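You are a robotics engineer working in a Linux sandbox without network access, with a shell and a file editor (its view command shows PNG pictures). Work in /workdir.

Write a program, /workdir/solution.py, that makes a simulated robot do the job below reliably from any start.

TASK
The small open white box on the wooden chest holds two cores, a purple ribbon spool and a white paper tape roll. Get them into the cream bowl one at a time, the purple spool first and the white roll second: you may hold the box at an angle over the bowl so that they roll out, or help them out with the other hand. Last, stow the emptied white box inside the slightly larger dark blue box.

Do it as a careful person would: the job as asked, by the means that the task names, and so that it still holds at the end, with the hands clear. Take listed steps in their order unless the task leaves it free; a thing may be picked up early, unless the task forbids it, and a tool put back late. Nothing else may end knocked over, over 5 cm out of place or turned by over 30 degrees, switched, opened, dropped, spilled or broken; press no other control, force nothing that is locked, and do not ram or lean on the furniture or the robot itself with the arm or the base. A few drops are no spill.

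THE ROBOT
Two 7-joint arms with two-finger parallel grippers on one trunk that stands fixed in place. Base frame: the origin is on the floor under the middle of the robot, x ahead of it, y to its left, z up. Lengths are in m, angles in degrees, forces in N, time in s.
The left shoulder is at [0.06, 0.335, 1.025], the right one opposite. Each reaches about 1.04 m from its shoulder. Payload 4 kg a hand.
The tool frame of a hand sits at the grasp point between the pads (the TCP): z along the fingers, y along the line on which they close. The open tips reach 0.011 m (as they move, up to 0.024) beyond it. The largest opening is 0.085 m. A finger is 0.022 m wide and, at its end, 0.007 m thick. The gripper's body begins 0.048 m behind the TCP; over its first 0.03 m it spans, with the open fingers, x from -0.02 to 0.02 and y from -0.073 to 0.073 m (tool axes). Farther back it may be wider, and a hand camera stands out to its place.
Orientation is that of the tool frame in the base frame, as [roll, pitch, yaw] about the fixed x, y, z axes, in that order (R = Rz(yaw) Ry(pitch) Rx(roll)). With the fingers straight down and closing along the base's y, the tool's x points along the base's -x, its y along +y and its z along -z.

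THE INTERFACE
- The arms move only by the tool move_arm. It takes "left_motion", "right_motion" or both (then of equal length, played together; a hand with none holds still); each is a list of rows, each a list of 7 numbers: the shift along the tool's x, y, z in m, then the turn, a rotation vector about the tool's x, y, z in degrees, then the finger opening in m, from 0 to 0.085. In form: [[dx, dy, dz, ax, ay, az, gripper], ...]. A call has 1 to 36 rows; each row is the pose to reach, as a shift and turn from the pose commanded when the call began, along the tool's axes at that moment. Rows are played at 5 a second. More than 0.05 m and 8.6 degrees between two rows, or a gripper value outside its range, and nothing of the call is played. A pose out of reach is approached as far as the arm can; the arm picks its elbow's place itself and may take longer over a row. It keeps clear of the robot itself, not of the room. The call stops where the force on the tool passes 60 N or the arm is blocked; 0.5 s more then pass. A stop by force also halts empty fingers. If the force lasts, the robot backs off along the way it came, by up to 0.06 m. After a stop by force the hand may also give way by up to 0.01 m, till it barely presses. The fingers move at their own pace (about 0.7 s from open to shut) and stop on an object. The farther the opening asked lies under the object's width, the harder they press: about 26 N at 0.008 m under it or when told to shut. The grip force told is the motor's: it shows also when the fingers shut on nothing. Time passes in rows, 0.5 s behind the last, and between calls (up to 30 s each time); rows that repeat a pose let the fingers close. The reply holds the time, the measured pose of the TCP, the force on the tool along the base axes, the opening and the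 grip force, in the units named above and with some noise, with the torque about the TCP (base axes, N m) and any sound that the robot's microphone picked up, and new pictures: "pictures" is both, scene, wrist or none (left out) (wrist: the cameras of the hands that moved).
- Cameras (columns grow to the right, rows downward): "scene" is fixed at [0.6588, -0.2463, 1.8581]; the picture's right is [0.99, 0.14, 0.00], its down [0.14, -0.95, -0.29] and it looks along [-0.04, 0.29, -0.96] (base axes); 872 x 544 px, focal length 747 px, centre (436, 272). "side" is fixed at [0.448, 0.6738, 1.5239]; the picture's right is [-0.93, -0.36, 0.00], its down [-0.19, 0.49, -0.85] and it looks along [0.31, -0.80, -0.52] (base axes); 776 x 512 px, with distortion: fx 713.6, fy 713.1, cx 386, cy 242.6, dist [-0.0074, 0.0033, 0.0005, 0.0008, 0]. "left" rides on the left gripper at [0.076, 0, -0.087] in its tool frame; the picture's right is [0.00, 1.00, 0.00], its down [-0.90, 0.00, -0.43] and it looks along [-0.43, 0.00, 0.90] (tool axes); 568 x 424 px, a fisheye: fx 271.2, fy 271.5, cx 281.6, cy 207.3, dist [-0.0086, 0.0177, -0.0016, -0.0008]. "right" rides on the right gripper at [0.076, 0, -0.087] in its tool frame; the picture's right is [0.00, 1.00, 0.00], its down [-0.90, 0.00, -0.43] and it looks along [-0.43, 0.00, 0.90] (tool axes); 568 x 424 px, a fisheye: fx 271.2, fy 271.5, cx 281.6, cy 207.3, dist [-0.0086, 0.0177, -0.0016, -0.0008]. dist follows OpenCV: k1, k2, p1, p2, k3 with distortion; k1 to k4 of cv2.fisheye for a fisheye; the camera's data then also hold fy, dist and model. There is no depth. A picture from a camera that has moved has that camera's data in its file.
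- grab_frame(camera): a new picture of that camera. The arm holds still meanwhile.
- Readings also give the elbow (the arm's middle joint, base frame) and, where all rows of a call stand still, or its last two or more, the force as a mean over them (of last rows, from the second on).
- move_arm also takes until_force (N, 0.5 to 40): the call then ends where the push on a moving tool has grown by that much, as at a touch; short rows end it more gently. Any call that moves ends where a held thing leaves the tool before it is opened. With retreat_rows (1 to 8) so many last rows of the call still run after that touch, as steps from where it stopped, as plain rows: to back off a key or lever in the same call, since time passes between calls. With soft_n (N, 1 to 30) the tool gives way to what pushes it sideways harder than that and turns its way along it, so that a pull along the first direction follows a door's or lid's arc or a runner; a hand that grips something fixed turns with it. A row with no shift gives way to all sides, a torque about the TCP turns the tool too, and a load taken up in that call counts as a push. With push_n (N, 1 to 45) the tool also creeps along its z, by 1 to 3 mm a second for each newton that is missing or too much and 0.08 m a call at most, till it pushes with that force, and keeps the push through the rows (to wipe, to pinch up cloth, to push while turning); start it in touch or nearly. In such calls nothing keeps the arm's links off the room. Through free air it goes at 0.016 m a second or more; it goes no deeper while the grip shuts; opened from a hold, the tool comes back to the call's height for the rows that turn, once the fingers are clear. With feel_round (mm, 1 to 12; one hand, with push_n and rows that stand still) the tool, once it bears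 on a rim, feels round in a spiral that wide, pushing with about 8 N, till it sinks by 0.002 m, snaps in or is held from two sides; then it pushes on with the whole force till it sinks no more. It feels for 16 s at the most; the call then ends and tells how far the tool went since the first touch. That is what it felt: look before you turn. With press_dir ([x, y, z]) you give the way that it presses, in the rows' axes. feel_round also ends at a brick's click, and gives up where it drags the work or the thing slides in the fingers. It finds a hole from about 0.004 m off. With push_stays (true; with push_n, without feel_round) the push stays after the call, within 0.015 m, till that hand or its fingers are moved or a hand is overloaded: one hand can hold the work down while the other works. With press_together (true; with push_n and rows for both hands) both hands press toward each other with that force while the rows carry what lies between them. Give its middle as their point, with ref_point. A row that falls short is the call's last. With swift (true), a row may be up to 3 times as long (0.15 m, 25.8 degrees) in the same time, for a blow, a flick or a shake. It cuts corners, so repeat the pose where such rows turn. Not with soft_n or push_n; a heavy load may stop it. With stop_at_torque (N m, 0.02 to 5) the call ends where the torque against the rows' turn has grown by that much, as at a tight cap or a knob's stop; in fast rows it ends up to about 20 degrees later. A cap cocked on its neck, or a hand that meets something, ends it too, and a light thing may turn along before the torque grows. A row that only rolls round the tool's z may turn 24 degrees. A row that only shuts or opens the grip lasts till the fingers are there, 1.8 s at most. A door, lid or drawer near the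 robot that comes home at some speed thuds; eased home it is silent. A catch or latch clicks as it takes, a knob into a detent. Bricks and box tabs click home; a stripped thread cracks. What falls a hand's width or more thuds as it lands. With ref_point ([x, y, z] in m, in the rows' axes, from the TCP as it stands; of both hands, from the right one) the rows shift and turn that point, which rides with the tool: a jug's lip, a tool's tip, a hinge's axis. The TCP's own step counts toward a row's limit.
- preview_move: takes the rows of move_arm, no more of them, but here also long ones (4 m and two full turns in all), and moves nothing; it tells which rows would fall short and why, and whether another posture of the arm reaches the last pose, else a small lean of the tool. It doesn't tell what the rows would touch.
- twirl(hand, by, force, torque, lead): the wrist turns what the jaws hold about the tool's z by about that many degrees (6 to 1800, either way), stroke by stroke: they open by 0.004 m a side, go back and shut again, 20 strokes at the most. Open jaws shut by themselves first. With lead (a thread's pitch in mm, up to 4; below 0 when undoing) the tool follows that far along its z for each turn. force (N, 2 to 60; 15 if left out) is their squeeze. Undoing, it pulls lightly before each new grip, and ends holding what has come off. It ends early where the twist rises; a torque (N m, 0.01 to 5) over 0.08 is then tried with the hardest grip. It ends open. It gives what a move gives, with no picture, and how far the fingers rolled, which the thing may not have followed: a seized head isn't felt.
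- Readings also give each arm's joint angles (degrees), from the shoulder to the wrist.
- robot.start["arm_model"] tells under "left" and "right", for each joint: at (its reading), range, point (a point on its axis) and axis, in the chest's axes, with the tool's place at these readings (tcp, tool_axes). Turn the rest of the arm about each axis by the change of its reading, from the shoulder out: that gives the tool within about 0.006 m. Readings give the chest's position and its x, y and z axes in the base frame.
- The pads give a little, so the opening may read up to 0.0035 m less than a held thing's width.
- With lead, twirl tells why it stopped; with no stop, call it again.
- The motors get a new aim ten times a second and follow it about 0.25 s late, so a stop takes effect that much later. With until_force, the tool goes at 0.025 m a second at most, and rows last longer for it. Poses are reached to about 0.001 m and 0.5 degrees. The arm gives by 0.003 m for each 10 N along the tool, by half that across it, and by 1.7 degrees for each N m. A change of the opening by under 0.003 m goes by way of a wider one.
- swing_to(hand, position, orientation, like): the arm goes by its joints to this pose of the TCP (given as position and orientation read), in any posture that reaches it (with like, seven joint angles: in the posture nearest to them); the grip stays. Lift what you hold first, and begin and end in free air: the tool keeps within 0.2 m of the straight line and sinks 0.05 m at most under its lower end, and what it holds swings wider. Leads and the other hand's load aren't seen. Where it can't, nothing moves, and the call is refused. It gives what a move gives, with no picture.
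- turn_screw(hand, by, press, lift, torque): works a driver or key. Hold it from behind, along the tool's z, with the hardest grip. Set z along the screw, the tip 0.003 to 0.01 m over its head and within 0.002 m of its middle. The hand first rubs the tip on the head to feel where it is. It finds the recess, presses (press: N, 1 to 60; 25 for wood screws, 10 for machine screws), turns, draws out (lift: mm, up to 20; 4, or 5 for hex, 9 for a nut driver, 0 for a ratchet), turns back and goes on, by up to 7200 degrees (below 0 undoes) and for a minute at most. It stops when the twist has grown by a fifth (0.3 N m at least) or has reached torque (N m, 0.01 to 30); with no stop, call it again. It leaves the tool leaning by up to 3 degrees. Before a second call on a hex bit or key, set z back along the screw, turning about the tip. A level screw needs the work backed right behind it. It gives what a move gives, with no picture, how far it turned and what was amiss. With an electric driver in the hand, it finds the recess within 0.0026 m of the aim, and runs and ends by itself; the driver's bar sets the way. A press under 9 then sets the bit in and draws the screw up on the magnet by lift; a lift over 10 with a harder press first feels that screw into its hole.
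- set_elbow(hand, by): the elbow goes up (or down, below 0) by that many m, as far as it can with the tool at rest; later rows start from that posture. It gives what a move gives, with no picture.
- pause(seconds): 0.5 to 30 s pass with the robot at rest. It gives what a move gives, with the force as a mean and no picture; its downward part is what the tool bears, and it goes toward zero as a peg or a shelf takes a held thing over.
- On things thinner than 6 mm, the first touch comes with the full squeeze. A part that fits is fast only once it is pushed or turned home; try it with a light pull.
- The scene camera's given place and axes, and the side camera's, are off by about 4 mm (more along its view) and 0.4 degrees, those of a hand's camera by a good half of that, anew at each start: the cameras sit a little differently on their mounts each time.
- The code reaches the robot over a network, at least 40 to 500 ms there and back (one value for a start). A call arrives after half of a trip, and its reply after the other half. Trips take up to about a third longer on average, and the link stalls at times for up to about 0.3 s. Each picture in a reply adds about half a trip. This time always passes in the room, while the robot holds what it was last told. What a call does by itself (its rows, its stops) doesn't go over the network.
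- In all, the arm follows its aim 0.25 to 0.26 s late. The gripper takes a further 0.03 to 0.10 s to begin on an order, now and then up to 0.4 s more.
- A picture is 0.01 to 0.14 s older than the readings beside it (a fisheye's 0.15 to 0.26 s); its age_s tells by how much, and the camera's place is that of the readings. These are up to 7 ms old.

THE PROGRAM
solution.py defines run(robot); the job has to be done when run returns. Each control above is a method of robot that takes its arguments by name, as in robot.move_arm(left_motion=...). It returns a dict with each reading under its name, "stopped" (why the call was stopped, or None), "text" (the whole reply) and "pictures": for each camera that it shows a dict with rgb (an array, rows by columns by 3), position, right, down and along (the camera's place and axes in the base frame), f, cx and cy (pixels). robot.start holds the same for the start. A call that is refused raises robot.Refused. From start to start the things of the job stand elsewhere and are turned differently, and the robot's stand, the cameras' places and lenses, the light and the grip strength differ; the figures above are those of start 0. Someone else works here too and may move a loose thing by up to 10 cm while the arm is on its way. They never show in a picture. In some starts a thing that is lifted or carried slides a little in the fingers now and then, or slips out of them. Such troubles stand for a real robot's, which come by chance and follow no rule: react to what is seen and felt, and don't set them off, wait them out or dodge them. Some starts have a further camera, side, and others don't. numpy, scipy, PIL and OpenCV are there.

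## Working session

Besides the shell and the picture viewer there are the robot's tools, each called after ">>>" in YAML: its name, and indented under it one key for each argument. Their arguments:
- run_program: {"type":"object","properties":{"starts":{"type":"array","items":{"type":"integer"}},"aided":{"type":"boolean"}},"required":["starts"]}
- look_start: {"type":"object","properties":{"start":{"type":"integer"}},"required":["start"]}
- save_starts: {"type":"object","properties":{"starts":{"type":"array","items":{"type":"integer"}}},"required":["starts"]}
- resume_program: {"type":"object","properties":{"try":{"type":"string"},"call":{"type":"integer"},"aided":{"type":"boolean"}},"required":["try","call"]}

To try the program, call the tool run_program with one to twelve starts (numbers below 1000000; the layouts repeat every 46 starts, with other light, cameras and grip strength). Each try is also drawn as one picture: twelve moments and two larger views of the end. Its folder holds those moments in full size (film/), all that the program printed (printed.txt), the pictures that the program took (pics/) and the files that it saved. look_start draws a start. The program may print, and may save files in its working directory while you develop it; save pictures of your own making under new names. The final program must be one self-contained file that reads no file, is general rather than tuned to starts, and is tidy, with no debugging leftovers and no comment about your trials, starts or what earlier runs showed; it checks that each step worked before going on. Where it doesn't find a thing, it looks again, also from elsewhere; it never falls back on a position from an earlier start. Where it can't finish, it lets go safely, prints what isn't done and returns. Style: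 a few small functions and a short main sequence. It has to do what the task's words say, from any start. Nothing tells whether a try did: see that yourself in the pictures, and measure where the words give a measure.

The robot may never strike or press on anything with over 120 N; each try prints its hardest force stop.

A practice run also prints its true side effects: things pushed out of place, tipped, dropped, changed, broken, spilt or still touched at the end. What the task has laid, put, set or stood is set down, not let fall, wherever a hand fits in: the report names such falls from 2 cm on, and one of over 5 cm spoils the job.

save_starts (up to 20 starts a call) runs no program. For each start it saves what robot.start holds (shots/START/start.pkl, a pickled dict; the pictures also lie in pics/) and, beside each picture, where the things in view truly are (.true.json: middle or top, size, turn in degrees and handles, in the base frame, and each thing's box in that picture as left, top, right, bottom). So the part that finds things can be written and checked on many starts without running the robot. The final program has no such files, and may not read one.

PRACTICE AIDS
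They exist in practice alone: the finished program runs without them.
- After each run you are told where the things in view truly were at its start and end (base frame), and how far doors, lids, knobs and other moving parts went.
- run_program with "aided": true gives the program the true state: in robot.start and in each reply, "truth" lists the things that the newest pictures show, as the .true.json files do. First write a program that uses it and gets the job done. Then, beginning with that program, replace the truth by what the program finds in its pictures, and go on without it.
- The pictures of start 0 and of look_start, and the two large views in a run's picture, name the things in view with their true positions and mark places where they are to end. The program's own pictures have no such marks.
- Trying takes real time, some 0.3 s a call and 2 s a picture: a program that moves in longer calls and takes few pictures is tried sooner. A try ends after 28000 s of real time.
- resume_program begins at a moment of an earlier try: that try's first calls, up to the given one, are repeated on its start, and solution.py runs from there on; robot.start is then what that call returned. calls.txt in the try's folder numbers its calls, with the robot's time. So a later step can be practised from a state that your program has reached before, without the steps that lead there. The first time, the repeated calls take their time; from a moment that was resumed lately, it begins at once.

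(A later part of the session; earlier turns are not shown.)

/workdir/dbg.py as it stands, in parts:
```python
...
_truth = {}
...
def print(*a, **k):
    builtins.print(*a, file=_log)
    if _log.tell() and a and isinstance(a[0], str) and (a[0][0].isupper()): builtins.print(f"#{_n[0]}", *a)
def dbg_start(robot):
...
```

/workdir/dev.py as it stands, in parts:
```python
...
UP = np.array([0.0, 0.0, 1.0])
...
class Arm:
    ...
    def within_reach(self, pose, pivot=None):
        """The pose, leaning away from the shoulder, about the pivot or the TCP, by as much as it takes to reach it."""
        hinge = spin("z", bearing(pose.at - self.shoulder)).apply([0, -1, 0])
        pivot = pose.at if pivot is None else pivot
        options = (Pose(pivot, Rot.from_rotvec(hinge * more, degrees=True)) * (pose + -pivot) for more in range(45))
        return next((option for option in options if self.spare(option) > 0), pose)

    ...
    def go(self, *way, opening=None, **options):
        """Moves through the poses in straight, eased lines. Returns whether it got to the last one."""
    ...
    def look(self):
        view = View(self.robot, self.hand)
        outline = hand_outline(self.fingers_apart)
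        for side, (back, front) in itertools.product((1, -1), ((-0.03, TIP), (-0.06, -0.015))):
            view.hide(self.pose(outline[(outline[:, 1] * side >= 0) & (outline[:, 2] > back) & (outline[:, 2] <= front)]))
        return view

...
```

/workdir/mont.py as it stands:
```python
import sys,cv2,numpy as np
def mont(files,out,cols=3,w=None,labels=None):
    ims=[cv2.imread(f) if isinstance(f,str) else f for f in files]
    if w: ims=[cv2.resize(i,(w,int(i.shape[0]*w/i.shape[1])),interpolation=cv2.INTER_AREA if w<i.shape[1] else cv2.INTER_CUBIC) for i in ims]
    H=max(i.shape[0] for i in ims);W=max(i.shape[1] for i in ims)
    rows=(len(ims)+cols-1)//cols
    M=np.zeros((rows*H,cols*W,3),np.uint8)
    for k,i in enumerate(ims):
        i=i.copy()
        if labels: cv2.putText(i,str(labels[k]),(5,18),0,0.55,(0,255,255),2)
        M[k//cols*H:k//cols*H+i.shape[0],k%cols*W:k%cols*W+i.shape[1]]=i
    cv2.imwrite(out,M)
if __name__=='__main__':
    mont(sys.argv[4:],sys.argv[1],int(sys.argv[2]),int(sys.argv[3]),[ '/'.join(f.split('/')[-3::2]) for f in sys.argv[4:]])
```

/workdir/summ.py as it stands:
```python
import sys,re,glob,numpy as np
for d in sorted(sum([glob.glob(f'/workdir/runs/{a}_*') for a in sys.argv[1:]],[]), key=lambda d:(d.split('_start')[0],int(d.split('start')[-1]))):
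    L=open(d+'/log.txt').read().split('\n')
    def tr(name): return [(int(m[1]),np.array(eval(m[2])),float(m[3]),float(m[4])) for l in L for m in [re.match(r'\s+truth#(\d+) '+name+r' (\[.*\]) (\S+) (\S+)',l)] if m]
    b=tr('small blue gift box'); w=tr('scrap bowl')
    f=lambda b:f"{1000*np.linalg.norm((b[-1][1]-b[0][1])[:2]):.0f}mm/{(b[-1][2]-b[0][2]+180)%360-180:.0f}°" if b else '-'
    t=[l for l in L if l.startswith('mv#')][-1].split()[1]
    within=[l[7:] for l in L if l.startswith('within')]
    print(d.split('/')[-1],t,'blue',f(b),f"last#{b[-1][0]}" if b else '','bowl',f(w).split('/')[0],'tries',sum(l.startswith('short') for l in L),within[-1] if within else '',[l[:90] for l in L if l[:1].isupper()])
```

```bash
cd /workdir; python3 summ.py 015; for s in 16 24; do echo == $s; cut -c1-200 runs/015_start$s/log.txt | sed -n '/^stow/,$p' | sed 's/np.float64//g' | head -n 75; done
```

```text
015_start15 t207.4 blue 0mm/0° last#1 bowl 0mm tries 1 [-0.011  0.002 -0.004] 4.3 0.63 ['Done.']
015_start16 t316.9 blue 5mm/0° last#111 bowl 0mm tries 4 [-0.007 -0.008 -0.001] 4.2 0.62 ['Trouble: the white box does not go into the blue one', 'Done.']
015_start17 t189.6 blue 1mm/5° last#71 bowl 0mm tries 1 [-0.004  0.005 -0.002] 5.4 0.64 ['Done.']
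015_start18 t199.4 blue 7mm/2° last#71 bowl 0mm tries 1 [-0.009 -0.002  0.001] 5.5 0.58 ['Done.']
015_start19 t212.8 blue 4mm/-5° last#71 bowl 0mm tries 1 [-0.013 -0.007 -0.004] 8.5 0.56 ['Done.']
015_start20 t226.0 blue 11mm/-4° last#73 bowl 0mm tries 1 [ 0.009 -0.007 -0.005] 7.3 0.72 ['Done.']
015_start21 t212.9 blue 5mm/0° last#70 bowl 0mm tries 1 [-0.004 -0.002 -0.001] 3.9 0.62 ['Done.']
015_start23 t208.9 blue 5mm/0° last#70 bowl 0mm tries 1 [-0.011 -0.002 -0.002] 3.6 0.57 ['Done.']
015_start24 t280.3 blue 2mm/-1° last#93 bowl 0mm tries 1 [-0.003 -0.005 -0.012] 2.6 0.7 ['Trouble: the white box slipped out of the fingers', 'Done.']
015_start25 t207.1 blue 3mm/-1° last#72 bowl 0mm tries 1 [ 0.    -0.003  0.   ] 6.0 0.68 ['Done.']
015_start26 t200.4 blue 4mm/-3° last#72 bowl 0mm tries 1 [-0.011 -0.    -0.011] 3.4 0.65 ['Done.']
015_start27 t223.2 blue 25mm/9° last#73 bowl 0mm tries 1 [ 0.     0.002 -0.006] 4.6 0.69 ['Done.']
== 16
stow ('left', 1, 46, (0.0050000000000000044), 0.032, array([0.023 , 0.0042, 0.    ]), 24)
mv#54 t162.6 l [0.851 0.134 1.071] e[ 0  1 -1] 0.2 F[-0.1, 0.2, -0.5] o0.0851 g0.0 j4:29 
mv#56 t165.2 l [0.834 0.074 1.072] e[0 0 0] 0.2 F[0.7, 0.4, -0.2] o0.0851 g0.0 j4:29 
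  fit#57 find/recognise blue box v0.61 [0.89  0.09  0.905] tilt 4.3 yaw 8 err [-2  0 -3] tilt* 3 yawerr -0.3
stow ('left', 1, 37, (3.469446951953614e-18), 0.032, array([0.0123, 0.0071, 0.    ]), 24)
mv#58 t170.7 l [0.653 0.205 1.014] e[ 0 -1  0] 0.2 F[0.0, -0.1, 0.6] o0.0243 g0.1 j4:98 
  fit#59 pick/confirm white box v0.63 [0.692 0.15  0.897] tilt 0.8 yaw -0 err [2 0 3] tilt* 0 yawerr -0.3
  fit#59 pick/confirm white box v0.63 [0.692 0.15  0.897] tilt 0.8 yaw -0 err [2 0 3] tilt* 0 yawerr -0.4
mv#60 t177.0 l [0.679 0.208 0.934] e[ 0  0 -1] 0.5 F[-0.2, -1.3, -0.3] o0.0243 g0.1 j4:100 4
mv#61 t178.8 l [0.679 0.208 0.934] e[0 0 0] 0.3 F[-0.4, 0.3, -0.5] o0.0026 g32.2 j4:100 
    truth#62 small white gift box [0.689, 0.15, 1.034] 180.0 0
mv#62 t181.3 l [0.679 0.207 1.074] e[0 0 1] 0.1 F[-0.2, -0.1, -0.9] o0.0026 g32.1 j4:86 
    truth#63 small white gift box [0.847, 0.023, 1.037] -172.0 4
mv#63 t184.0 l [0.828 0.081 1.073] e[-1  1 -1] 0.2 F[0.5, 0.1, -0.2] o0.0026 g32.6 j4:34 
  fit#64 stow/measure_load white box v0.61 [0.85  0.024 1.041] tilt 4.9 yaw 8 err [2 1 3] tilt* 4 yawerr -0.5
  fit#64 stow/confirm blue box v0.46 [0.895 0.092 0.905] tilt 4.3 yaw 9 err [ 3  2 -3] tilt* 3 yawerr 0.7
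  fit#64 stow/confirm blue box v0.48 [0.891 0.092 0.905] tilt 4.3 yaw 8 err [-1  2 -3] tilt* 3 yawerr 0.2
    truth#65 small white gift box [0.893, 0.101, 1.017] -171.0 3
mv#65 t188.4 l [0.873 0.158 1.054] e[ 0  0 -1] 0.3 F[-0.4, 0.4, 0.2] o0.0026 g31.8 j4:26 
  fit#66 stow/measure_load white box v0.63 [0.896 0.101 1.02 ] tilt 4.0 yaw 9 err [3 0 3] tilt* 3 yawerr 0.0
mv#67 t191.1 l [0.873 0.158 1.055] e[0 0 0] 0.2 F[0.0, -0.4, -1.9] o0.0026 g32.5 j4:26 
    truth#68 small white gift box [0.893, 0.096, 0.959] -171.0 4
mv#68 t194.8 l [0.874 0.154 0.995] e[0 1 0] 0.1 F[-0.2, 1.1, -0.1] o0.0026 g32.4 j4:37 3
    truth#69 small white gift box [0.894, 0.092, 0.934] -171.0 2
    truth#69 small blue gift box [0.894, 0.09, 0.904] 99.0 0
mv#69 t197.0 l [0.874 0.146 0.976] e[ 0  5 21] 4.8 F[0.8, 0.9, 0.1] o0.0026 g32.4 j4:34 3 stopped in row 2 (left hand): the force on the tool changed by as much as was asked; the commanded pose now li
short [-0.     0.006  0.026]
    truth#70 small white gift box [0.894, 0.101, 1.014] -171.0 4
mv#70 t199.0 l [0.874 0.159 1.054] e[ 0  1 -1] 0.1 F[0.1, -0.5, 1.0] o0.0026 g32.3 j4:26 
  fit#71 stow/measure_load white box v0.64 [0.895 0.101 1.018] tilt 4.0 yaw 9 err [1 1 4] tilt* 4 yawerr -0.3
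    truth#72 small white gift box [0.894, 0.1, 1.018] -171.0 4
mv#72 t201.8 l [0.875 0.159 1.058] e[0 1 0] 0.2 F[-0.1, 0.2, -0.5] o0.0026 g32.3 j4:24 
    truth#73 small white gift box [0.893, 0.096, 0.957] -171.0 4
mv#73 t205.3 l [0.874 0.154 0.998] e[0 1 0] 0.2 F[0.5, -1.2, -1.7] o0.0026 g32.2 j4:36 3
    truth#74 small white gift box [0.894, 0.092, 0.929] -171.0 2
mv#74 t207.7 l [0.874 0.146 0.975] e[-1  6 18] 4.4 F[-0.9, -0.9, 0.3] o0.0026 g32.3 j4:33 3 stopped in row 2 (left hand): the force on the tool changed by as much as was asked; the commanded pose now 
short [-0.001  0.006  0.023]
    truth#75 small white gift box [0.894, 0.101, 1.018] -171.0 4
mv#75 t209.6 l [0.875 0.159 1.058] e[0 1 0] 0.4 F[0.1, -0.8, -0.5] o0.0026 g32.6 j4:22 
  fit#76 stow/measure_load white box v0.64 [0.896 0.102 1.022] tilt 4.2 yaw 9 err [2 1 4] tilt* 4 yawerr -0.1
mv#77 t212.3 l [0.875 0.159 1.058] e[1 1 1] 0.4 F[-0.5, 0.3, -0.3] o0.0026 g32.0 j4:23 
    truth#78 small white gift box [0.894, 0.095, 0.959] -171.0 5
mv#78 t215.9 l [0.874 0.153 0.999] e[0 0 1] 0.4 F[-0.3, 0.3, -0.9] o0.0026 g32.5 j4:36 3
    truth#79 small white gift box [0.894, 0.091, 0.929] -171.0 2
mv#79 t218.2 l [0.875 0.145 0.975] e[ 0  5 18] 4.4 F[-0.4, 0.2, 0.9] o0.0026 g32.7 j4:34 3 stopped in row 2 (left hand): the force on the tool changed by as much as was asked; the commanded pose now l
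short [-0.     0.005  0.022]
Trouble: the white box does not go into the blue one
    truth#80 small white gift box [0.69, 0.151, 1.058] 180.0 0
mv#80 t222.2 l [0.679 0.208 1.102] e[0 1 0] 0.1 F[0.1, -0.1, -0.5] o0.0026 g32.5 j4:82 
    truth#81 small white gift box [0.689, 0.151, 0.894] 180.0 0
mv#81 t230.1 l [0.678 0.209 0.938] e[-1  1  4] 0.3 F[0.3, -0.6, 1.3] o0.0026 g32.6 j4:100 3 stopped in row 8 (left hand): the force on the tool changed by as much as was asked; the commanded pose now 
mv#82 t231.7 l [0.678 0.209 0.938] e[0 0 0] 0.1 F[-0.1, 0.1, 0.1] o0.0066 g0.0 j4:100 
mv#83 t234.0 l [0.679 0.209 1.015] e[0 0 0] 0.1 F[-0.2, 0.3, 0.2] o0.0066 g0.1 j4:93 
mv#84 t236.8 l [0.864 0.126 1.025] e[-1 -1  1] 0.3 F[0.2, 0.3, 0.1] o0.0851 g0.1 j4:27 
mv#86 t239.3 l [0.849 0.073 1.024] e[ 0 -1  0] 0.2 F[-0.2, 0.2, 0.1] o0.0851 g0.1 j4:27 
  fit#87 find/recognise white box v0.16 [ 0.882 -0.028  0.894] tilt 0.0 yaw -12 err [ 193 -179   -1] tilt* 0 yawerr -12.1
  fit#87 find/recognise white box v0.42 [1.001 0.23  0.872] tilt 51.0 yaw -15 err [312  79 -22] tilt* 0 yawerr -14.6
mv#88 t247.3 l [0.38  0.302 1.15 ] e[0 1 0] 0.2 F[-0.5, -0.4, 0.7] o0.0851 g0.2 j4:102 
  fit#89 search/recognise white box v0.72 [0.691 0.148 0.894] tilt 0.0 yaw -1 err [ 2 -3 -1] tilt* 0 yawerr -0.7
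mv#90 t253.0 l [0.678 0.182 1.031] e[0 0 0] 0.2 F[0.4, 0.3, -0.1] o0.0851 g0.0 j4:69 
mv#92 t255.5 l [0.661 0.127 1.03 ] e[0 0 0] 0.2 F[-0.4, -0.1, -1.1] o0.0851 g0.0 j4:69 
  fit#93 find/recognise white box v0.52 [0.691 0.151 0.894] tilt 0.0 yaw -0 err [ 2  0 -1] tilt* 0 yawerr -0.4
  fit#93 find/recognise white box v0.67 [0.692 0.15  0.898] tilt 0.5 yaw -0 err [ 3 -1  4] tilt* 0 yawerr -0.5
stow ('left', 1, 37, (-0.0049999999999999975), 0.032, array([0.0127, 0.004 , 0.    ]), 25)
mv#94 t262.3 l [0.856 0.143 1.072] e[ 0 -1  0] 0.2 F[-0.3, -0.4, -0.2] o0.0851 g0.1 j4:28 
mv#96 t265.0 l [0.838 0.08  1.072] e[ 0 -1 -1] 0.2 F[0.1, 0.2, -0.6] o0.0851 g0.1 j4:29 
  fit#97 find/recognise blue box v0.63 [0.9   0.09  0.908] tilt 0.5 yaw 9 err [2 0 4] tilt* 0 yawerr 0.1
stow ('left', 1, 40, (3.469446951953614e-18), 0.032, array([0.013 , 0.0049, 0.    ]), 25)
mv#98 t270.3 l [0.649 0.209 1.015] e[-1  0  0] 0.4 F[0.4, 0.0, 1.1] o0.0243 g0.1 j4:103 
  fit#99 pick/confirm white box v0.69 [0.692 0.151 0.898] tilt 0.5 yaw -1 err [3 0 4] tilt* 0 yawerr -0.5
  fit#99 pick/confirm white box v0.69 [0.692 0.151 0.898] tilt 0.5 yaw -1 err [3 0 4] tilt* 0 yawerr -0.5
mv#100 t276.8 l [0.678 0.208 0.934] e[0 0 0] 0.3 F[0.0, -1.2, 0.1] o0.0236 g0.1 j4:104 4
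mv#101 t278.8 l [0.678 0.209 0.934] e[0 0 0] 0.2 F[1.3, 0.7, 0.3] o0.0029 g32.4 j4:104 
    truth#102 small white gift box [0.689, 0.151, 1.041] 180.0 0
mv#102 t281.1 l [0.677 0.208 1.082] e[0 0 1] 0.1 F[0.4, 0.6, -0.8] o0.0029 g32.9 j4:90 
== 24
stow ('right', 1, 25, (3.469446951953614e-18), 0.032, array([0.0169, 0.0105, 0.    ]), 33)
mv#62 t187.4 l [0.38  0.302 1.151] e[0 1 1] 0.2 F[0.0, 0.0, 0.2] o0.0852 g0.1 j4:102 
mv#63 t192.0 r [ 0.781 -0.073  1.077] e[-1  0 -1] 0.1 F[-0.5, -0.3, -0.1] o0.0851 g0.0 j4:29 
mv#65 t194.3 r [ 0.802 -0.135  1.079] e[1 0 1] 0.1 F[-0.2, -0.1, 0.0] o0.0851 g0.0 j4:28 
  fit#66 find/recognise blue box v0.76 [ 0.832 -0.095  0.911] tilt 3.2 yaw -41 err [0 2 3] tilt* 3 yawerr 0.3
stow ('right', 1, 25, (3.469446951953614e-18), 0.032, array([0.0134, 0.0105, 0.    ]), 33)
mv#67 t200.8 r [0.615 0.108 1.014] e[-1  1  0] 0.4 F[0.4, -0.5, 0.0] o0.024 g0.0 j4:49 
  fit#68 pick/confirm white box v0.71 [0.642 0.051 0.898] tilt 0.9 yaw 0 err [2 1 4] tilt* 0 yawerr 0.1
  fit#68 pick/confirm white box v0.71 [0.642 0.051 0.898] tilt 0.9 yaw 0 err [2 1 4] tilt* 0 yawerr 0.1
mv#69 t206.5 r [0.632 0.109 0.933] e[-1  0 -1] 0.2 F[-0.5, 0.7, 0.1] o0.024 g0.0 j4:55 4
mv#70 t208.3 r [0.632 0.109 0.934] e[-1  0  0] 0.2 F[0.4, 0.7, -0.9] o0.0028 g36.9 j4:55 
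    truth#71 small white gift box [0.627, 0.105, 0.894] 171.0 0
mv#71 t210.9 r [0.63  0.108 1.084] e[-2 -1  1] 0.1 F[0.5, 0.9, 0.1] o0.0 g34.7 j4:30  stopped in row 7 (right hand): the held thing left the tool; the commanded pose is now the measured one
Trouble: the white box slipped out of the fingers
mv#72 t212.5 r [0.63  0.108 1.084] e[0 0 0] 0.0 F[-0.4, 0.3, -0.4] o0.0019 g0.2 j4:30 
mv#73 t214.6 r [0.63  0.108 1.119] e[0 0 0] 0.3 F[-0.5, 0.5, 0.2] o0.0019 g0.0 j4:24 
mv#74 t217.3 r [0.607 0.062 1.032] e[0 0 1] 0.4 F[0.4, -0.1, -0.1] o0.0852 g0.1 j4:59 
mv#76 t219.7 r [0.641 0.01  1.032] e[0 0 1] 0.4 F[0.1, 0.1, 0.0] o0.0852 g0.0 j4:59 
  fit#77 find/recognise white box v0.61 [0.627 0.109 0.894] tilt 0.0 yaw -7 err [ 0  4 -1] tilt* 0 yawerr 1.9
  fit#77 find/recognise white box v0.70 [0.629 0.108 0.897] tilt 0.7 yaw -8 err [2 3 3] tilt* 0 yawerr 0.8
stow ('right', 1, 25, (3.469446951953614e-18), 0.032, array([0.0134, 0.0105, 0.    ]), 44)
mv#78 t227.1 r [ 0.786 -0.081  1.077] e[0 0 0] 0.2 F[-0.5, 0.5, -0.7] o0.0852 g0.1 j4:35 
mv#80 t229.3 r [ 0.802 -0.135  1.077] e[0 0 0] 0.2 F[-0.5, -0.2, -0.8] o0.0852 g0.0 j4:34 
  fit#81 find/recognise blue box v0.74 [ 0.832 -0.094  0.911] tilt 3.1 yaw -41 err [0 3 3] tilt* 3 yawerr 0.3
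stow ('right', 1, 25, (3.469446951953614e-18), 0.032, array([0.012 , 0.0105, 0.    ]), 44)
mv#82 t236.1 r [0.568 0.089 1.013] e[ 0  0 -1] 0.5 F[-0.2, 0.1, 0.6] o0.024 g0.1 j4:63 
  fit#83 pick/confirm white box v0.67 [0.626 0.11  0.897] tilt 0.7 yaw 82 err [-1  5  3] tilt* 0 yawerr 0.6
  fit#83 pick/confirm white box v0.67 [0.626 0.11  0.897] tilt 0.7 yaw 82 err [-1  5  3] tilt* 0 yawerr 0.6
mv#84 t242.0 r [0.569 0.108 0.933] e[ 1  0 -1] 0.2 F[0.4, -1.3, 0.1] o0.024 g0.0 j4:69 4
mv#85 t243.8 r [0.569 0.108 0.932] e[ 0  0 -1] 0.2 F[-0.8, 0.9, -0.8] o0.0029 g37.3 j4:69 
    truth#86 small white gift box [0.629, 0.107, 1.043] 171.0 0
mv#86 t246.1 r [0.571 0.109 1.081] e[ 2  1 -1] 0.0 F[-0.2, 0.6, 0.1] o0.0029 g37.1 j4:48 
    truth#87 small white gift box [0.845, -0.186, 1.04] 139.0 3
mv#87 t249.7 r [ 0.795 -0.154  1.084] e[-1 -1  2] 0.1 F[-0.6, 0.5, 0.2] o0.0029 g37.2 j4:25 
  fit#88 stow/measure_load white box v0.65 [ 0.845 -0.182  1.042] tilt 4.1 yaw 51 err [0 4 3] tilt* 3 yawerr 1.8
  fit#88 stow/confirm blue box v0.67 [ 0.831 -0.094  0.911] tilt 3.1 yaw 49 err [-1  3  3] tilt* 3 yawerr 0.2
  fit#88 stow/confirm blue box v0.67 [ 0.831 -0.094  0.911] tilt 3.1 yaw 49 err [-1  3  3] tilt* 3 yawerr 0.2
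    truth#89 small white gift box [0.826, -0.1, 1.026] 138.0 3
mv#89 t253.7 r [ 0.777 -0.067  1.071] e[0 1 0] 0.3 F[-0.1, 0.1, -1.5] o0.0029 g36.8 j4:28 
  fit#90 stow/measure_load white box v0.67 [ 0.827 -0.097  1.027] tilt 2.4 yaw 48 err [1 3 1] tilt* 3 yawerr 0.1
mv#91 t256.3 r [ 0.775 -0.069  1.073] e[0 1 0] 0.4 F[0.2, 0.1, -0.3] o0.0029 g37.5 j4:30 
    truth#92 small white gift box [0.827, -0.099, 0.967] 139.0 3
mv#92 t259.8 r [ 0.777 -0.068  1.013] e[ 0 -1  1] 0.4 F[-0.7, -0.9, -0.7] o0.0029 g37.3 j4:41 3
    truth#93 small white gift box [0.832, -0.099, 0.915] 140.0 10
    truth#93 small blue gift box [0.833, -0.095, 0.904] -132.0 1
mv#93 t262.6 r [ 0.788 -0.074  0.97 ] e[ 1  0 -1] 0.2 F[0.2, 0.6, 0.1] o0.0029 g36.6 j4:31 3
short [ 0.001 -0.    -0.001]
    truth#95 small white gift box [0.832, -0.099, 0.902] 139.0 3
mv#95 t264.6 r [ 0.789 -0.074  0.97 ] e[1 0 0] 0.2 F[0.1, -0.8, -0.7] o0.0064 g0.1 j4:31 
mv#96 t266.7 r [ 0.787 -0.074  1.015] e[0 1 0] 0.1 F[-0.1, -0.3, -0.6] o0.0064 g0.0 j4:23 
mv#97 t269.3 r [ 0.798 -0.086  1.028] e[-1  0  0] 0.2 F[1.3, 0.0, 0.1] o0.0852 g0.0 j4:35 
mv#99 t271.5 r [ 0.815 -0.137  1.027] e[ 0  0 -1] 0.1 F[0.4, 0.7, -0.5] o0.0852 g0.1 j4:35 
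  fit#100 find/recognise white box v0.43 [ 0.836 -0.095  0.894] tilt 0.0 yaw -40 err [ 4  5 -9] tilt* 3 yawerr 1.1
  fit#100 find/recognise white box v0.63 [ 0.835 -0.096  0.905] tilt 3.4 yaw -41 err [3 4 3] tilt* 3 yawerr 0.4
  fit#100 achieve/is_stowed blue box v0.70 [ 0.832 -0.092  0.906] tilt 0.9 yaw 48 err [1 3 2] tilt* 1 yawerr -0.3
within [-0.003 -0.005 -0.012] 2.6 0.7
mv#101 t280.3 r [ 0.379 -0.301  1.152] e[-1  1  2] 0.4 F[-0.1, 0.3, 1.4] o0.0852 g0.1 j4:102 
Done.
```

```bash
cd /workdir; cut -c1-200 runs/015_start16/log.txt | sed -n '/^mv#102/,$p' | sed 's/np.float64//g'; cd runs/015_start16; python3 ../../mont.py ../../v/m.png 3 600 fit_057_bluebox* fit_066_white* fit_097_blue* fit_11[0-9]_blue*
```

```text
mv#102 t281.1 l [0.677 0.208 1.082] e[0 0 1] 0.1 F[0.4, 0.6, -0.8] o0.0029 g32.9 j4:90 
    truth#103 small white gift box [0.858, 0.013, 1.039] -171.0 1
mv#103 t284.1 l [0.836 0.068 1.079] e[-1  0 -1] 0.4 F[-0.8, 0.0, -1.3] o0.0029 g32.3 j4:30 
  fit#104 stow/measure_load white box v0.62 [0.86  0.014 1.043] tilt 1.4 yaw 8 err [2 1 4] tilt* 1 yawerr -0.7
  fit#104 stow/confirm blue box v0.55 [0.899 0.091 0.908] tilt 0.5 yaw 9 err [1 1 4] tilt* 0 yawerr -0.4
  fit#104 stow/confirm blue box v0.55 [0.899 0.091 0.908] tilt 0.5 yaw 9 err [1 1 4] tilt* 0 yawerr -0.5
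    truth#105 small white gift box [0.897, 0.09, 1.021] -171.0 1
mv#105 t288.4 l [0.875 0.144 1.062] e[1 0 0] 0.2 F[-1.3, -0.3, -0.7] o0.0029 g32.5 j4:31 
  fit#106 stow/measure_load white box v0.63 [0.898 0.091 1.025] tilt 1.1 yaw 9 err [1 1 4] tilt* 1 yawerr -0.2
mv#107 t291.1 l [0.876 0.146 1.062] e[0 0 0] 0.1 F[-0.4, -0.5, 0.3] o0.0029 g32.4 j4:30 
    truth#108 small white gift box [0.897, 0.091, 0.96] -171.0 0
mv#108 t294.6 l [0.876 0.145 1.001] e[ 0  0 -1] 0.1 F[0.0, -0.1, -1.0] o0.0029 g32.6 j4:41 3
    truth#109 small white gift box [0.897, 0.088, 0.912] -171.0 10
mv#109 t297.9 l [0.877 0.135 0.962] e[-1  0  2] 0.5 F[0.3, 0.2, 0.2] o0.0029 g32.1 j4:36 3 stopped in row 4 (left hand): the force on the tool changed by as much as was asked; the commanded pose now l
short [-0.001  0.     0.002]
    truth#111 small white gift box [0.892, 0.084, 0.901] -171.0 3
    truth#111 small blue gift box [0.897, 0.092, 0.903] 98.0 0
mv#111 t300.2 l [0.878 0.136 0.961] e[ 1  1 -1] 0.2 F[0.3, -1.0, -0.4] o0.0059 g0.1 j4:36 
mv#112 t302.4 l [0.876 0.136 1.015] e[0 0 0] 0.1 F[0.1, 0.2, 0.1] o0.0059 g0.0 j4:28 
mv#113 t304.9 l [0.868 0.125 1.022] e[1 0 0] 0.0 F[0.2, 0.1, 0.3] o0.0847 g0.1 j4:32 
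mv#115 t307.4 l [0.85  0.068 1.023] e[0 0 0] 0.1 F[0.1, 0.8, 0.0] o0.0847 g0.1 j4:32 
  fit#116 find/recognise white box v0.41 [0.894 0.084 0.894] tilt 0.0 yaw 8 err [ 2  0 -8] tilt* 3 yawerr -0.6
  fit#116 find/recognise white box v0.65 [0.893 0.084 0.909] tilt 3.4 yaw 9 err [1 0 8] tilt* 3 yawerr -0.5
  fit#116 achieve/is_stowed blue box v0.62 [0.896 0.094 0.9  ] tilt 0.8 yaw 8 err [-1  2 -3] tilt* 0 yawerr -0.3
within [-0.007 -0.008 -0.001] 4.2 0.62
mv#117 t316.9 l [0.38  0.301 1.151] e[ 0 -1  1] 0.1 F[0.5, 0.0, 0.9] o0.0847 g0.1 j4:102 
Done.
```

View /workdir/v/m.png

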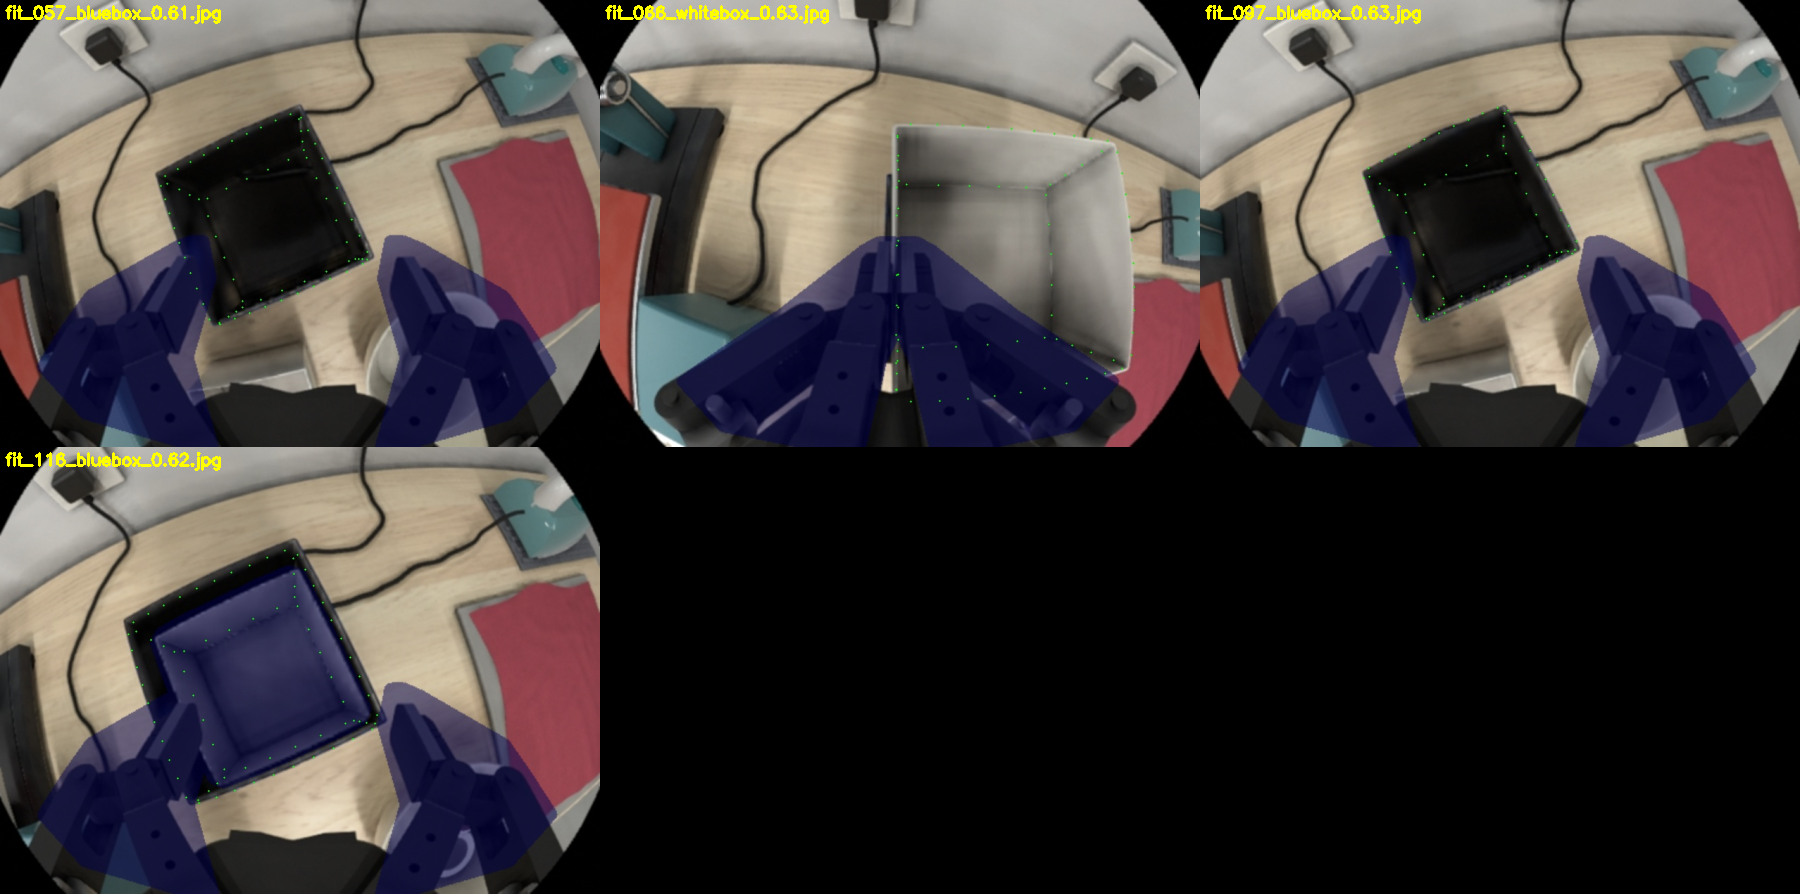

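```bash
cd /workdir; cut -c1-170 runs/013_start4/log.txt | sed -n '/^mv#62/,/^mv#73/p'; echo; cut -c1-170 runs/015_start27/log.txt | sed -n '/^mv#69/,$p' | grep -v "fit#"; grep "^stow" runs/015_start27/log.txt | tail -n 1; grep -h "thud\|sound\|hear" runs/015_start24/log.txt | cut -c1-400
```

```text
mv#62 t159.3 l [ 0.632 -0.009  1.083] e[0 0 3] 0.2 F[-0.4, 0.6, -1.2] o0.0031 g33.9 j4:86 
    truth#63 small white gift box [0.925, 0.055, 1.047] 140.0 3
mv#63 t162.4 l [0.881 0.018 1.083] e[0 2 3] 0.3 F[-0.8, 0.4, -0.3] o0.0031 g34.6 j4:36 
  fit#64 stow/measure_load white box v0.55 [0.922 0.054 1.047] tilt 4.8 yaw -40 err [-3 -1  0] tilt* 3 yawerr -0.1
  fit#64 stow/confirm blue box v0.53 [ 0.92  -0.039  0.908] tilt 3.1 yaw -39 err [-2 -2  0] tilt* 2 yawerr 0.5
  fit#64 stow/confirm blue box v0.53 [ 0.92  -0.039  0.908] tilt 3.1 yaw -39 err [-2 -2  0] tilt* 2 yawerr 0.7
    truth#65 small white gift box [0.919, -0.03, 1.028] 141.0 2
mv#65 t166.1 l [ 0.876 -0.07   1.062] e[1 3 3] 0.4 F[1.0, 0.5, -0.7] o0.0031 g34.3 j4:26 
  fit#66 stow/measure_load white box v0.59 [ 0.912 -0.031  1.032] tilt 7.9 yaw -44 err [-7 -1  4] tilt* 2 yawerr -4.9
    truth#67 small white gift box [0.924, -0.03, 1.023] 145.0 8
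mv#67 t168.3 l [ 0.882 -0.076  1.051] e[1 2 2] 0.3 F[-0.8, 0.0, -0.6] o0.0031 g34.1 j4:28 
    truth#68 small white gift box [0.927, -0.03, 0.992] 145.0 9
    truth#68 small blue gift box [0.927, -0.038, 0.908] -130.0 3
mv#68 t171.0 l [ 0.885 -0.077  1.019] e[ 2  4 30] 0.7 F[0.9, 0.2, 1.5] o0.0031 g34.7 j4:33 3 stopped in row 3 (left hand): the force on the tool changed by as much as was
short [-0.007 -0.002  0.082]
    truth#69 small white gift box [0.92, -0.034, 1.017] 145.0 7
    truth#69 small blue gift box [0.925, -0.035, 0.906] -128.0 2
mv#69 t172.5 l [ 0.879 -0.08   1.046] e[-3 -2 -3] 0.6 F[0.1, 0.3, -1.0] o0.0031 g33.9 j4:29 
  fit#70 stow/measure_load white box v0.59 [ 0.919 -0.035  1.016] tilt 6.3 yaw -35 err [-1 -1 -1] tilt* 7 yawerr 0.4
    truth#71 small white gift box [0.915, -0.035, 1.023] 141.0 3
mv#71 t174.7 l [ 0.872 -0.074  1.059] e[-1 -2 -2] 0.5 F[0.1, 0.1, -0.8] o0.0031 g34.5 j4:30 
    truth#72 small white gift box [0.916, -0.036, 0.963] 141.0 3
mv#72 t178.0 l [ 0.873 -0.076  0.999] e[-3 -1 -2] 0.5 F[0.0, -0.4, -0.3] o0.0031 g34.8 j4:38 3
    truth#73 small white gift box [0.921, -0.037, 0.916] 140.0 10
    truth#73 small blue gift box [0.918, -0.036, 0.905] -127.0 1
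mv#73 t180.8 l [ 0.881 -0.07   0.96 ] e[-2 -2  1] 0.2 F[0.5, -1.2, 1.1] o0.0031 g34.2 j4:34 3 stopped in row 4 (left hand): the force on the tool changed by as much as wa

mv#69 t201.8 r [0.91  0.01  1.009] e[0 0 0] 0.2 F[-0.9, 0.5, -0.4] o0.0029 g36.4 j4:25 3
    truth#70 small white gift box [0.948, -0.038, 0.913] -140.0 9
mv#70 t204.7 r [0.916 0.001 0.97 ] e[ 2 -1  1] 0.2 F[-0.7, -0.2, -0.3] o0.0029 g35.9 j4:24 3
short [-0.003 -0.002  0.001]
    truth#72 small white gift box [0.938, -0.031, 0.911] -136.0 6
    truth#72 small blue gift box [0.938, -0.031, 0.909] 41.0 5
mv#72 t206.8 r [0.916 0.001 0.97 ] e[1 0 0] 0.2 F[0.1, 0.4, 0.1] o0.0063 g0.0 j4:24 
    truth#73 small white gift box [0.925, -0.023, 0.91] -135.0 5
    truth#73 small blue gift box [0.924, -0.025, 0.909] 49.0 4
mv#73 t208.8 r [0.915 0.    1.014] e[ 0  0 -1] 0.4 F[-0.3, -0.2, 0.2] o0.0063 g0.1 j4:23 
mv#74 t211.4 r [ 0.892 -0.038  1.016] e[0 0 0] 0.1 F[0.4, 0.3, -0.8] o0.0855 g0.0 j4:30 
mv#76 t213.9 r [ 0.91  -0.095  1.016] e[0 0 0] 0.1 F[-0.3, 0.4, 0.3] o0.0855 g0.0 j4:29 
within [ 0.     0.002 -0.006] 4.6 0.69
mv#78 t223.2 r [ 0.38  -0.302  1.15 ] e[0 0 0] 0.1 F[-0.3, 0.3, -0.5] o0.0855 g0.1 j4:102 
Done.
stow ('right', 1, 55, np.float64(0.020000000000000004), 0.032, array([0.0125, 0.0039, 0.002 ]), 37)
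```

```bash
cd /workdir; cat > rel.py <<'E'

def tell(tag):
    w, b = _truth["small white gift box"], _truth["small blue gift box"]
    print("T", tag, w["centre"], w["yaw"], w["tilt"], "|", b["centre"], b["yaw"], b["tilt"])
def run(robot):
    dbg_start(robot)
    hand = min(("left", "right"), key=lambda h: robot.start[h + "_opening"])
    arm = Arm(robot, hand); arm.opening = 0
    arm.look(); tell("held")
    if "press" in STYLE:
        arm.go(arm.aim + UP * -0.012, until_force=3); tell("press %s" % np.round(arm.pose.at, 3))
    arm.go(arm.aim, opening=0.0065); tell("open")
    if "wait" in STYLE:
        robot.pause(seconds=3); tell("wait")
    arm.go(arm.within_reach(arm.aim + UP * 0.05)); tell("up")
    robot.pause(seconds=6); tell("end")
E
cat dev.py dbg.py rel.py > solution.py; echo 'STYLE = "press"' >> solution.py
```

```text
(no output)
```

>>> resume_program:
  try: "015_start27"
  call: 70
  aided: true

```text
start 27: the program ran to its end; ended at 217 s after 5 calls; force stops 0; side effects: none; picture: runs/016_start27/film.png
truly, at the start (base frame, m): purple ribbon spool middle [0.667, 0.127, 0.88], turned 180.0 degrees; scrap bowl middle [0.62, -0.081, 0.888], turned -84.0 degrees; white tape roll middle [0.618, 0.078, 0.872], turned 180.0 degrees; small white gift box middle [0.64, 0.1, 0.894], turned 180.0 degrees; small blue gift box middle [0.947, -0.035, 0.905], turned 40.0 degrees; heat press power key middle [0.618, 0.3, 0.88], slid to -0.0 (shut 0.0, open 0.002)
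truly, at the end (base frame, m): purple ribbon spool middle [0.638, -0.095, 0.88], turned -126.0 degrees; scrap bowl middle [0.618, -0.079, 0.888], turned -84.0 degrees; white tape roll middle [0.598, -0.063, 0.872], turned 152.0 degrees; small white gift box middle [0.948, -0.033, 0.905], turned -139.0 degrees; small blue gift box middle [0.949, -0.034, 0.903], turned 42.0 degrees; iron cord middle [0.963, -0.102, 0.864]; iron plug middle [1.088, -0.15, 0.98], turned -90.0 degrees; heat press plug middle [1.088, 0.17, 0.98], turned -90.0 degrees; heat press cord middle [0.949, 0.231, 0.866]; top paper chest drawer middle [0.735, 0.07, 0.731], slid to 0.0 (shut 0.0, open 0.453); heat press power key middle [0.618, 0.3, 0.88], slid to -0.0 (shut 0.0, open 0.002); red wrapping cloth middle [0.705, -0.352, 0.863], its own corners [[0.544, -0.185, 0.862], [0.54, -0.49, 0.866], [0.846, -0.507, 0.864], [0.852, -0.202, 0.863]], 100% lying open; felted pressing board middle [0.703, -0.35, 0.856], turned -90.0 degrees
truly, parts that move: heat press power key slides from 0 (shut) to 2 (open) mm: -0 at the start, -0 to -0 on the way, -0 at the end; top paper chest drawer slides from 0 (shut) to 453 (open) mm: 0 at the start, 0 to 0 on the way, 0 at the end; heat press lid turns from 0 (shut) to 55 (open) degrees: 54.9 at the start, 54.9 to 54.9 on the way, 54.9 at the end; second paper chest drawer slides from 0 (shut) to 453 (open) mm: 0 at the start, 0 to 0 on the way, 0 at the end; iron heat dial turns from 0 (shut) to 270 (open) degrees: 0 at the start, 0 to 0 on the way, 0 at the end
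#1 T held [0.948, -0.037, 0.913] -140.0 9 | [0.949, -0.035, 0.903] 40.0 0
#2 T press [0.915 0.004 0.969] [0.947, -0.035, 0.912] -140.0 9 | [0.949, -0.035, 0.903] 40.0 0
#3 T open [0.949, -0.038, 0.909] -140.0 5 | [0.949, -0.035, 0.903] 42.0 0
#4 T up [0.948, -0.033, 0.905] -139.0 1 | [0.949, -0.034, 0.903] 42.0 0
#5 T end [0.948, -0.033, 0.905] -139.0 1 | [0.949, -0.034, 0.903] 42.0 0
```

>>> resume_program:
  try: "013_start11"
  call: 69
  aided: true

```text
start 11: the program ran to its end; ended at 194 s after 5 calls; force stops 0; side effects: none; picture: runs/017_start11/film.png
truly, at the start (base frame, m): purple ribbon spool middle [0.667, 0.177, 0.88], turned 180.0 degrees; scrap bowl middle [0.623, -0.035, 0.888], turned 5.0 degrees; white tape roll middle [0.618, 0.128, 0.872], turned 180.0 degrees; small white gift box middle [0.64, 0.15, 0.894], turned 180.0 degrees; small blue gift box middle [0.949, 0.018, 0.908], turned 144.0 degrees
truly, at the end (base frame, m): purple ribbon spool middle [0.644, -0.051, 0.88], turned 114.0 degrees; scrap bowl middle [0.622, -0.035, 0.888], turned 5.0 degrees; white tape roll middle [0.597, -0.03, 0.872], turned -165.0 degrees; small white gift box middle [0.943, 0.022, 0.905], turned 146.0 degrees; small blue gift box middle [0.936, 0.021, 0.904], turned 148.0 degrees; iron cord middle [0.954, -0.052, 0.864]; iron plug middle [1.088, -0.1, 0.98], turned -90.0 degrees; heat press plug middle [1.088, 0.22, 0.98], turned -90.0 degrees; heat press cord middle [0.95, 0.281, 0.866]; top paper chest drawer middle [0.735, 0.12, 0.731], slid to 0.0 (shut 0.0, open 0.453); red wrapping cloth middle [0.705, -0.302, 0.863], its own corners [[0.544, -0.135, 0.862], [0.54, -0.44, 0.866], [0.846, -0.457, 0.864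], [0.852, -0.152, 0.863]], 100% lying open; felted pressing board middle [0.703, -0.3, 0.856], turned -90.0 degrees; iron heat dial middle [0.958, -0.425, 0.937], turned to 0.0 degrees (shut 0.0, open 270.0); iron middle [0.958, -0.44, 0.934], turned 90.0 degrees; silicone iron rest middle [0.958, -0.425, 0.854], turned -90.0 degrees
truly, parts that move: top paper chest drawer slides from 0 (shut) to 453 (open) mm: 0 at the start, 0 to 0 on the way, 0 at the end; iron heat dial turns from 0 (shut) to 270 (open) degrees: 0 at the start, 0 to 0 on the way, 0 at the end; second paper chest drawer slides from 0 (shut) to 453 (open) mm: 0 at the start, 0 to 0 on the way, 0 at the end
#1 T held [0.95, 0.02, 0.917] 142.0 12 | [0.951, 0.018, 0.906] 143.0 1
#2 T press [ 0.916 -0.018  0.958] [0.95, 0.02, 0.915] 142.0 11 | [0.951, 0.019, 0.905] 143.0 1
#3 T open [0.943, 0.029, 0.907] 145.0 2 | [0.936, 0.028, 0.903] 149.0 0
#4 T up [0.942, 0.022, 0.907] 144.0 0 | [0.937, 0.022, 0.905] 146.0 1
#5 T end [0.943, 0.022, 0.905] 146.0 2 | [0.936, 0.021, 0.904] 148.0 0
```

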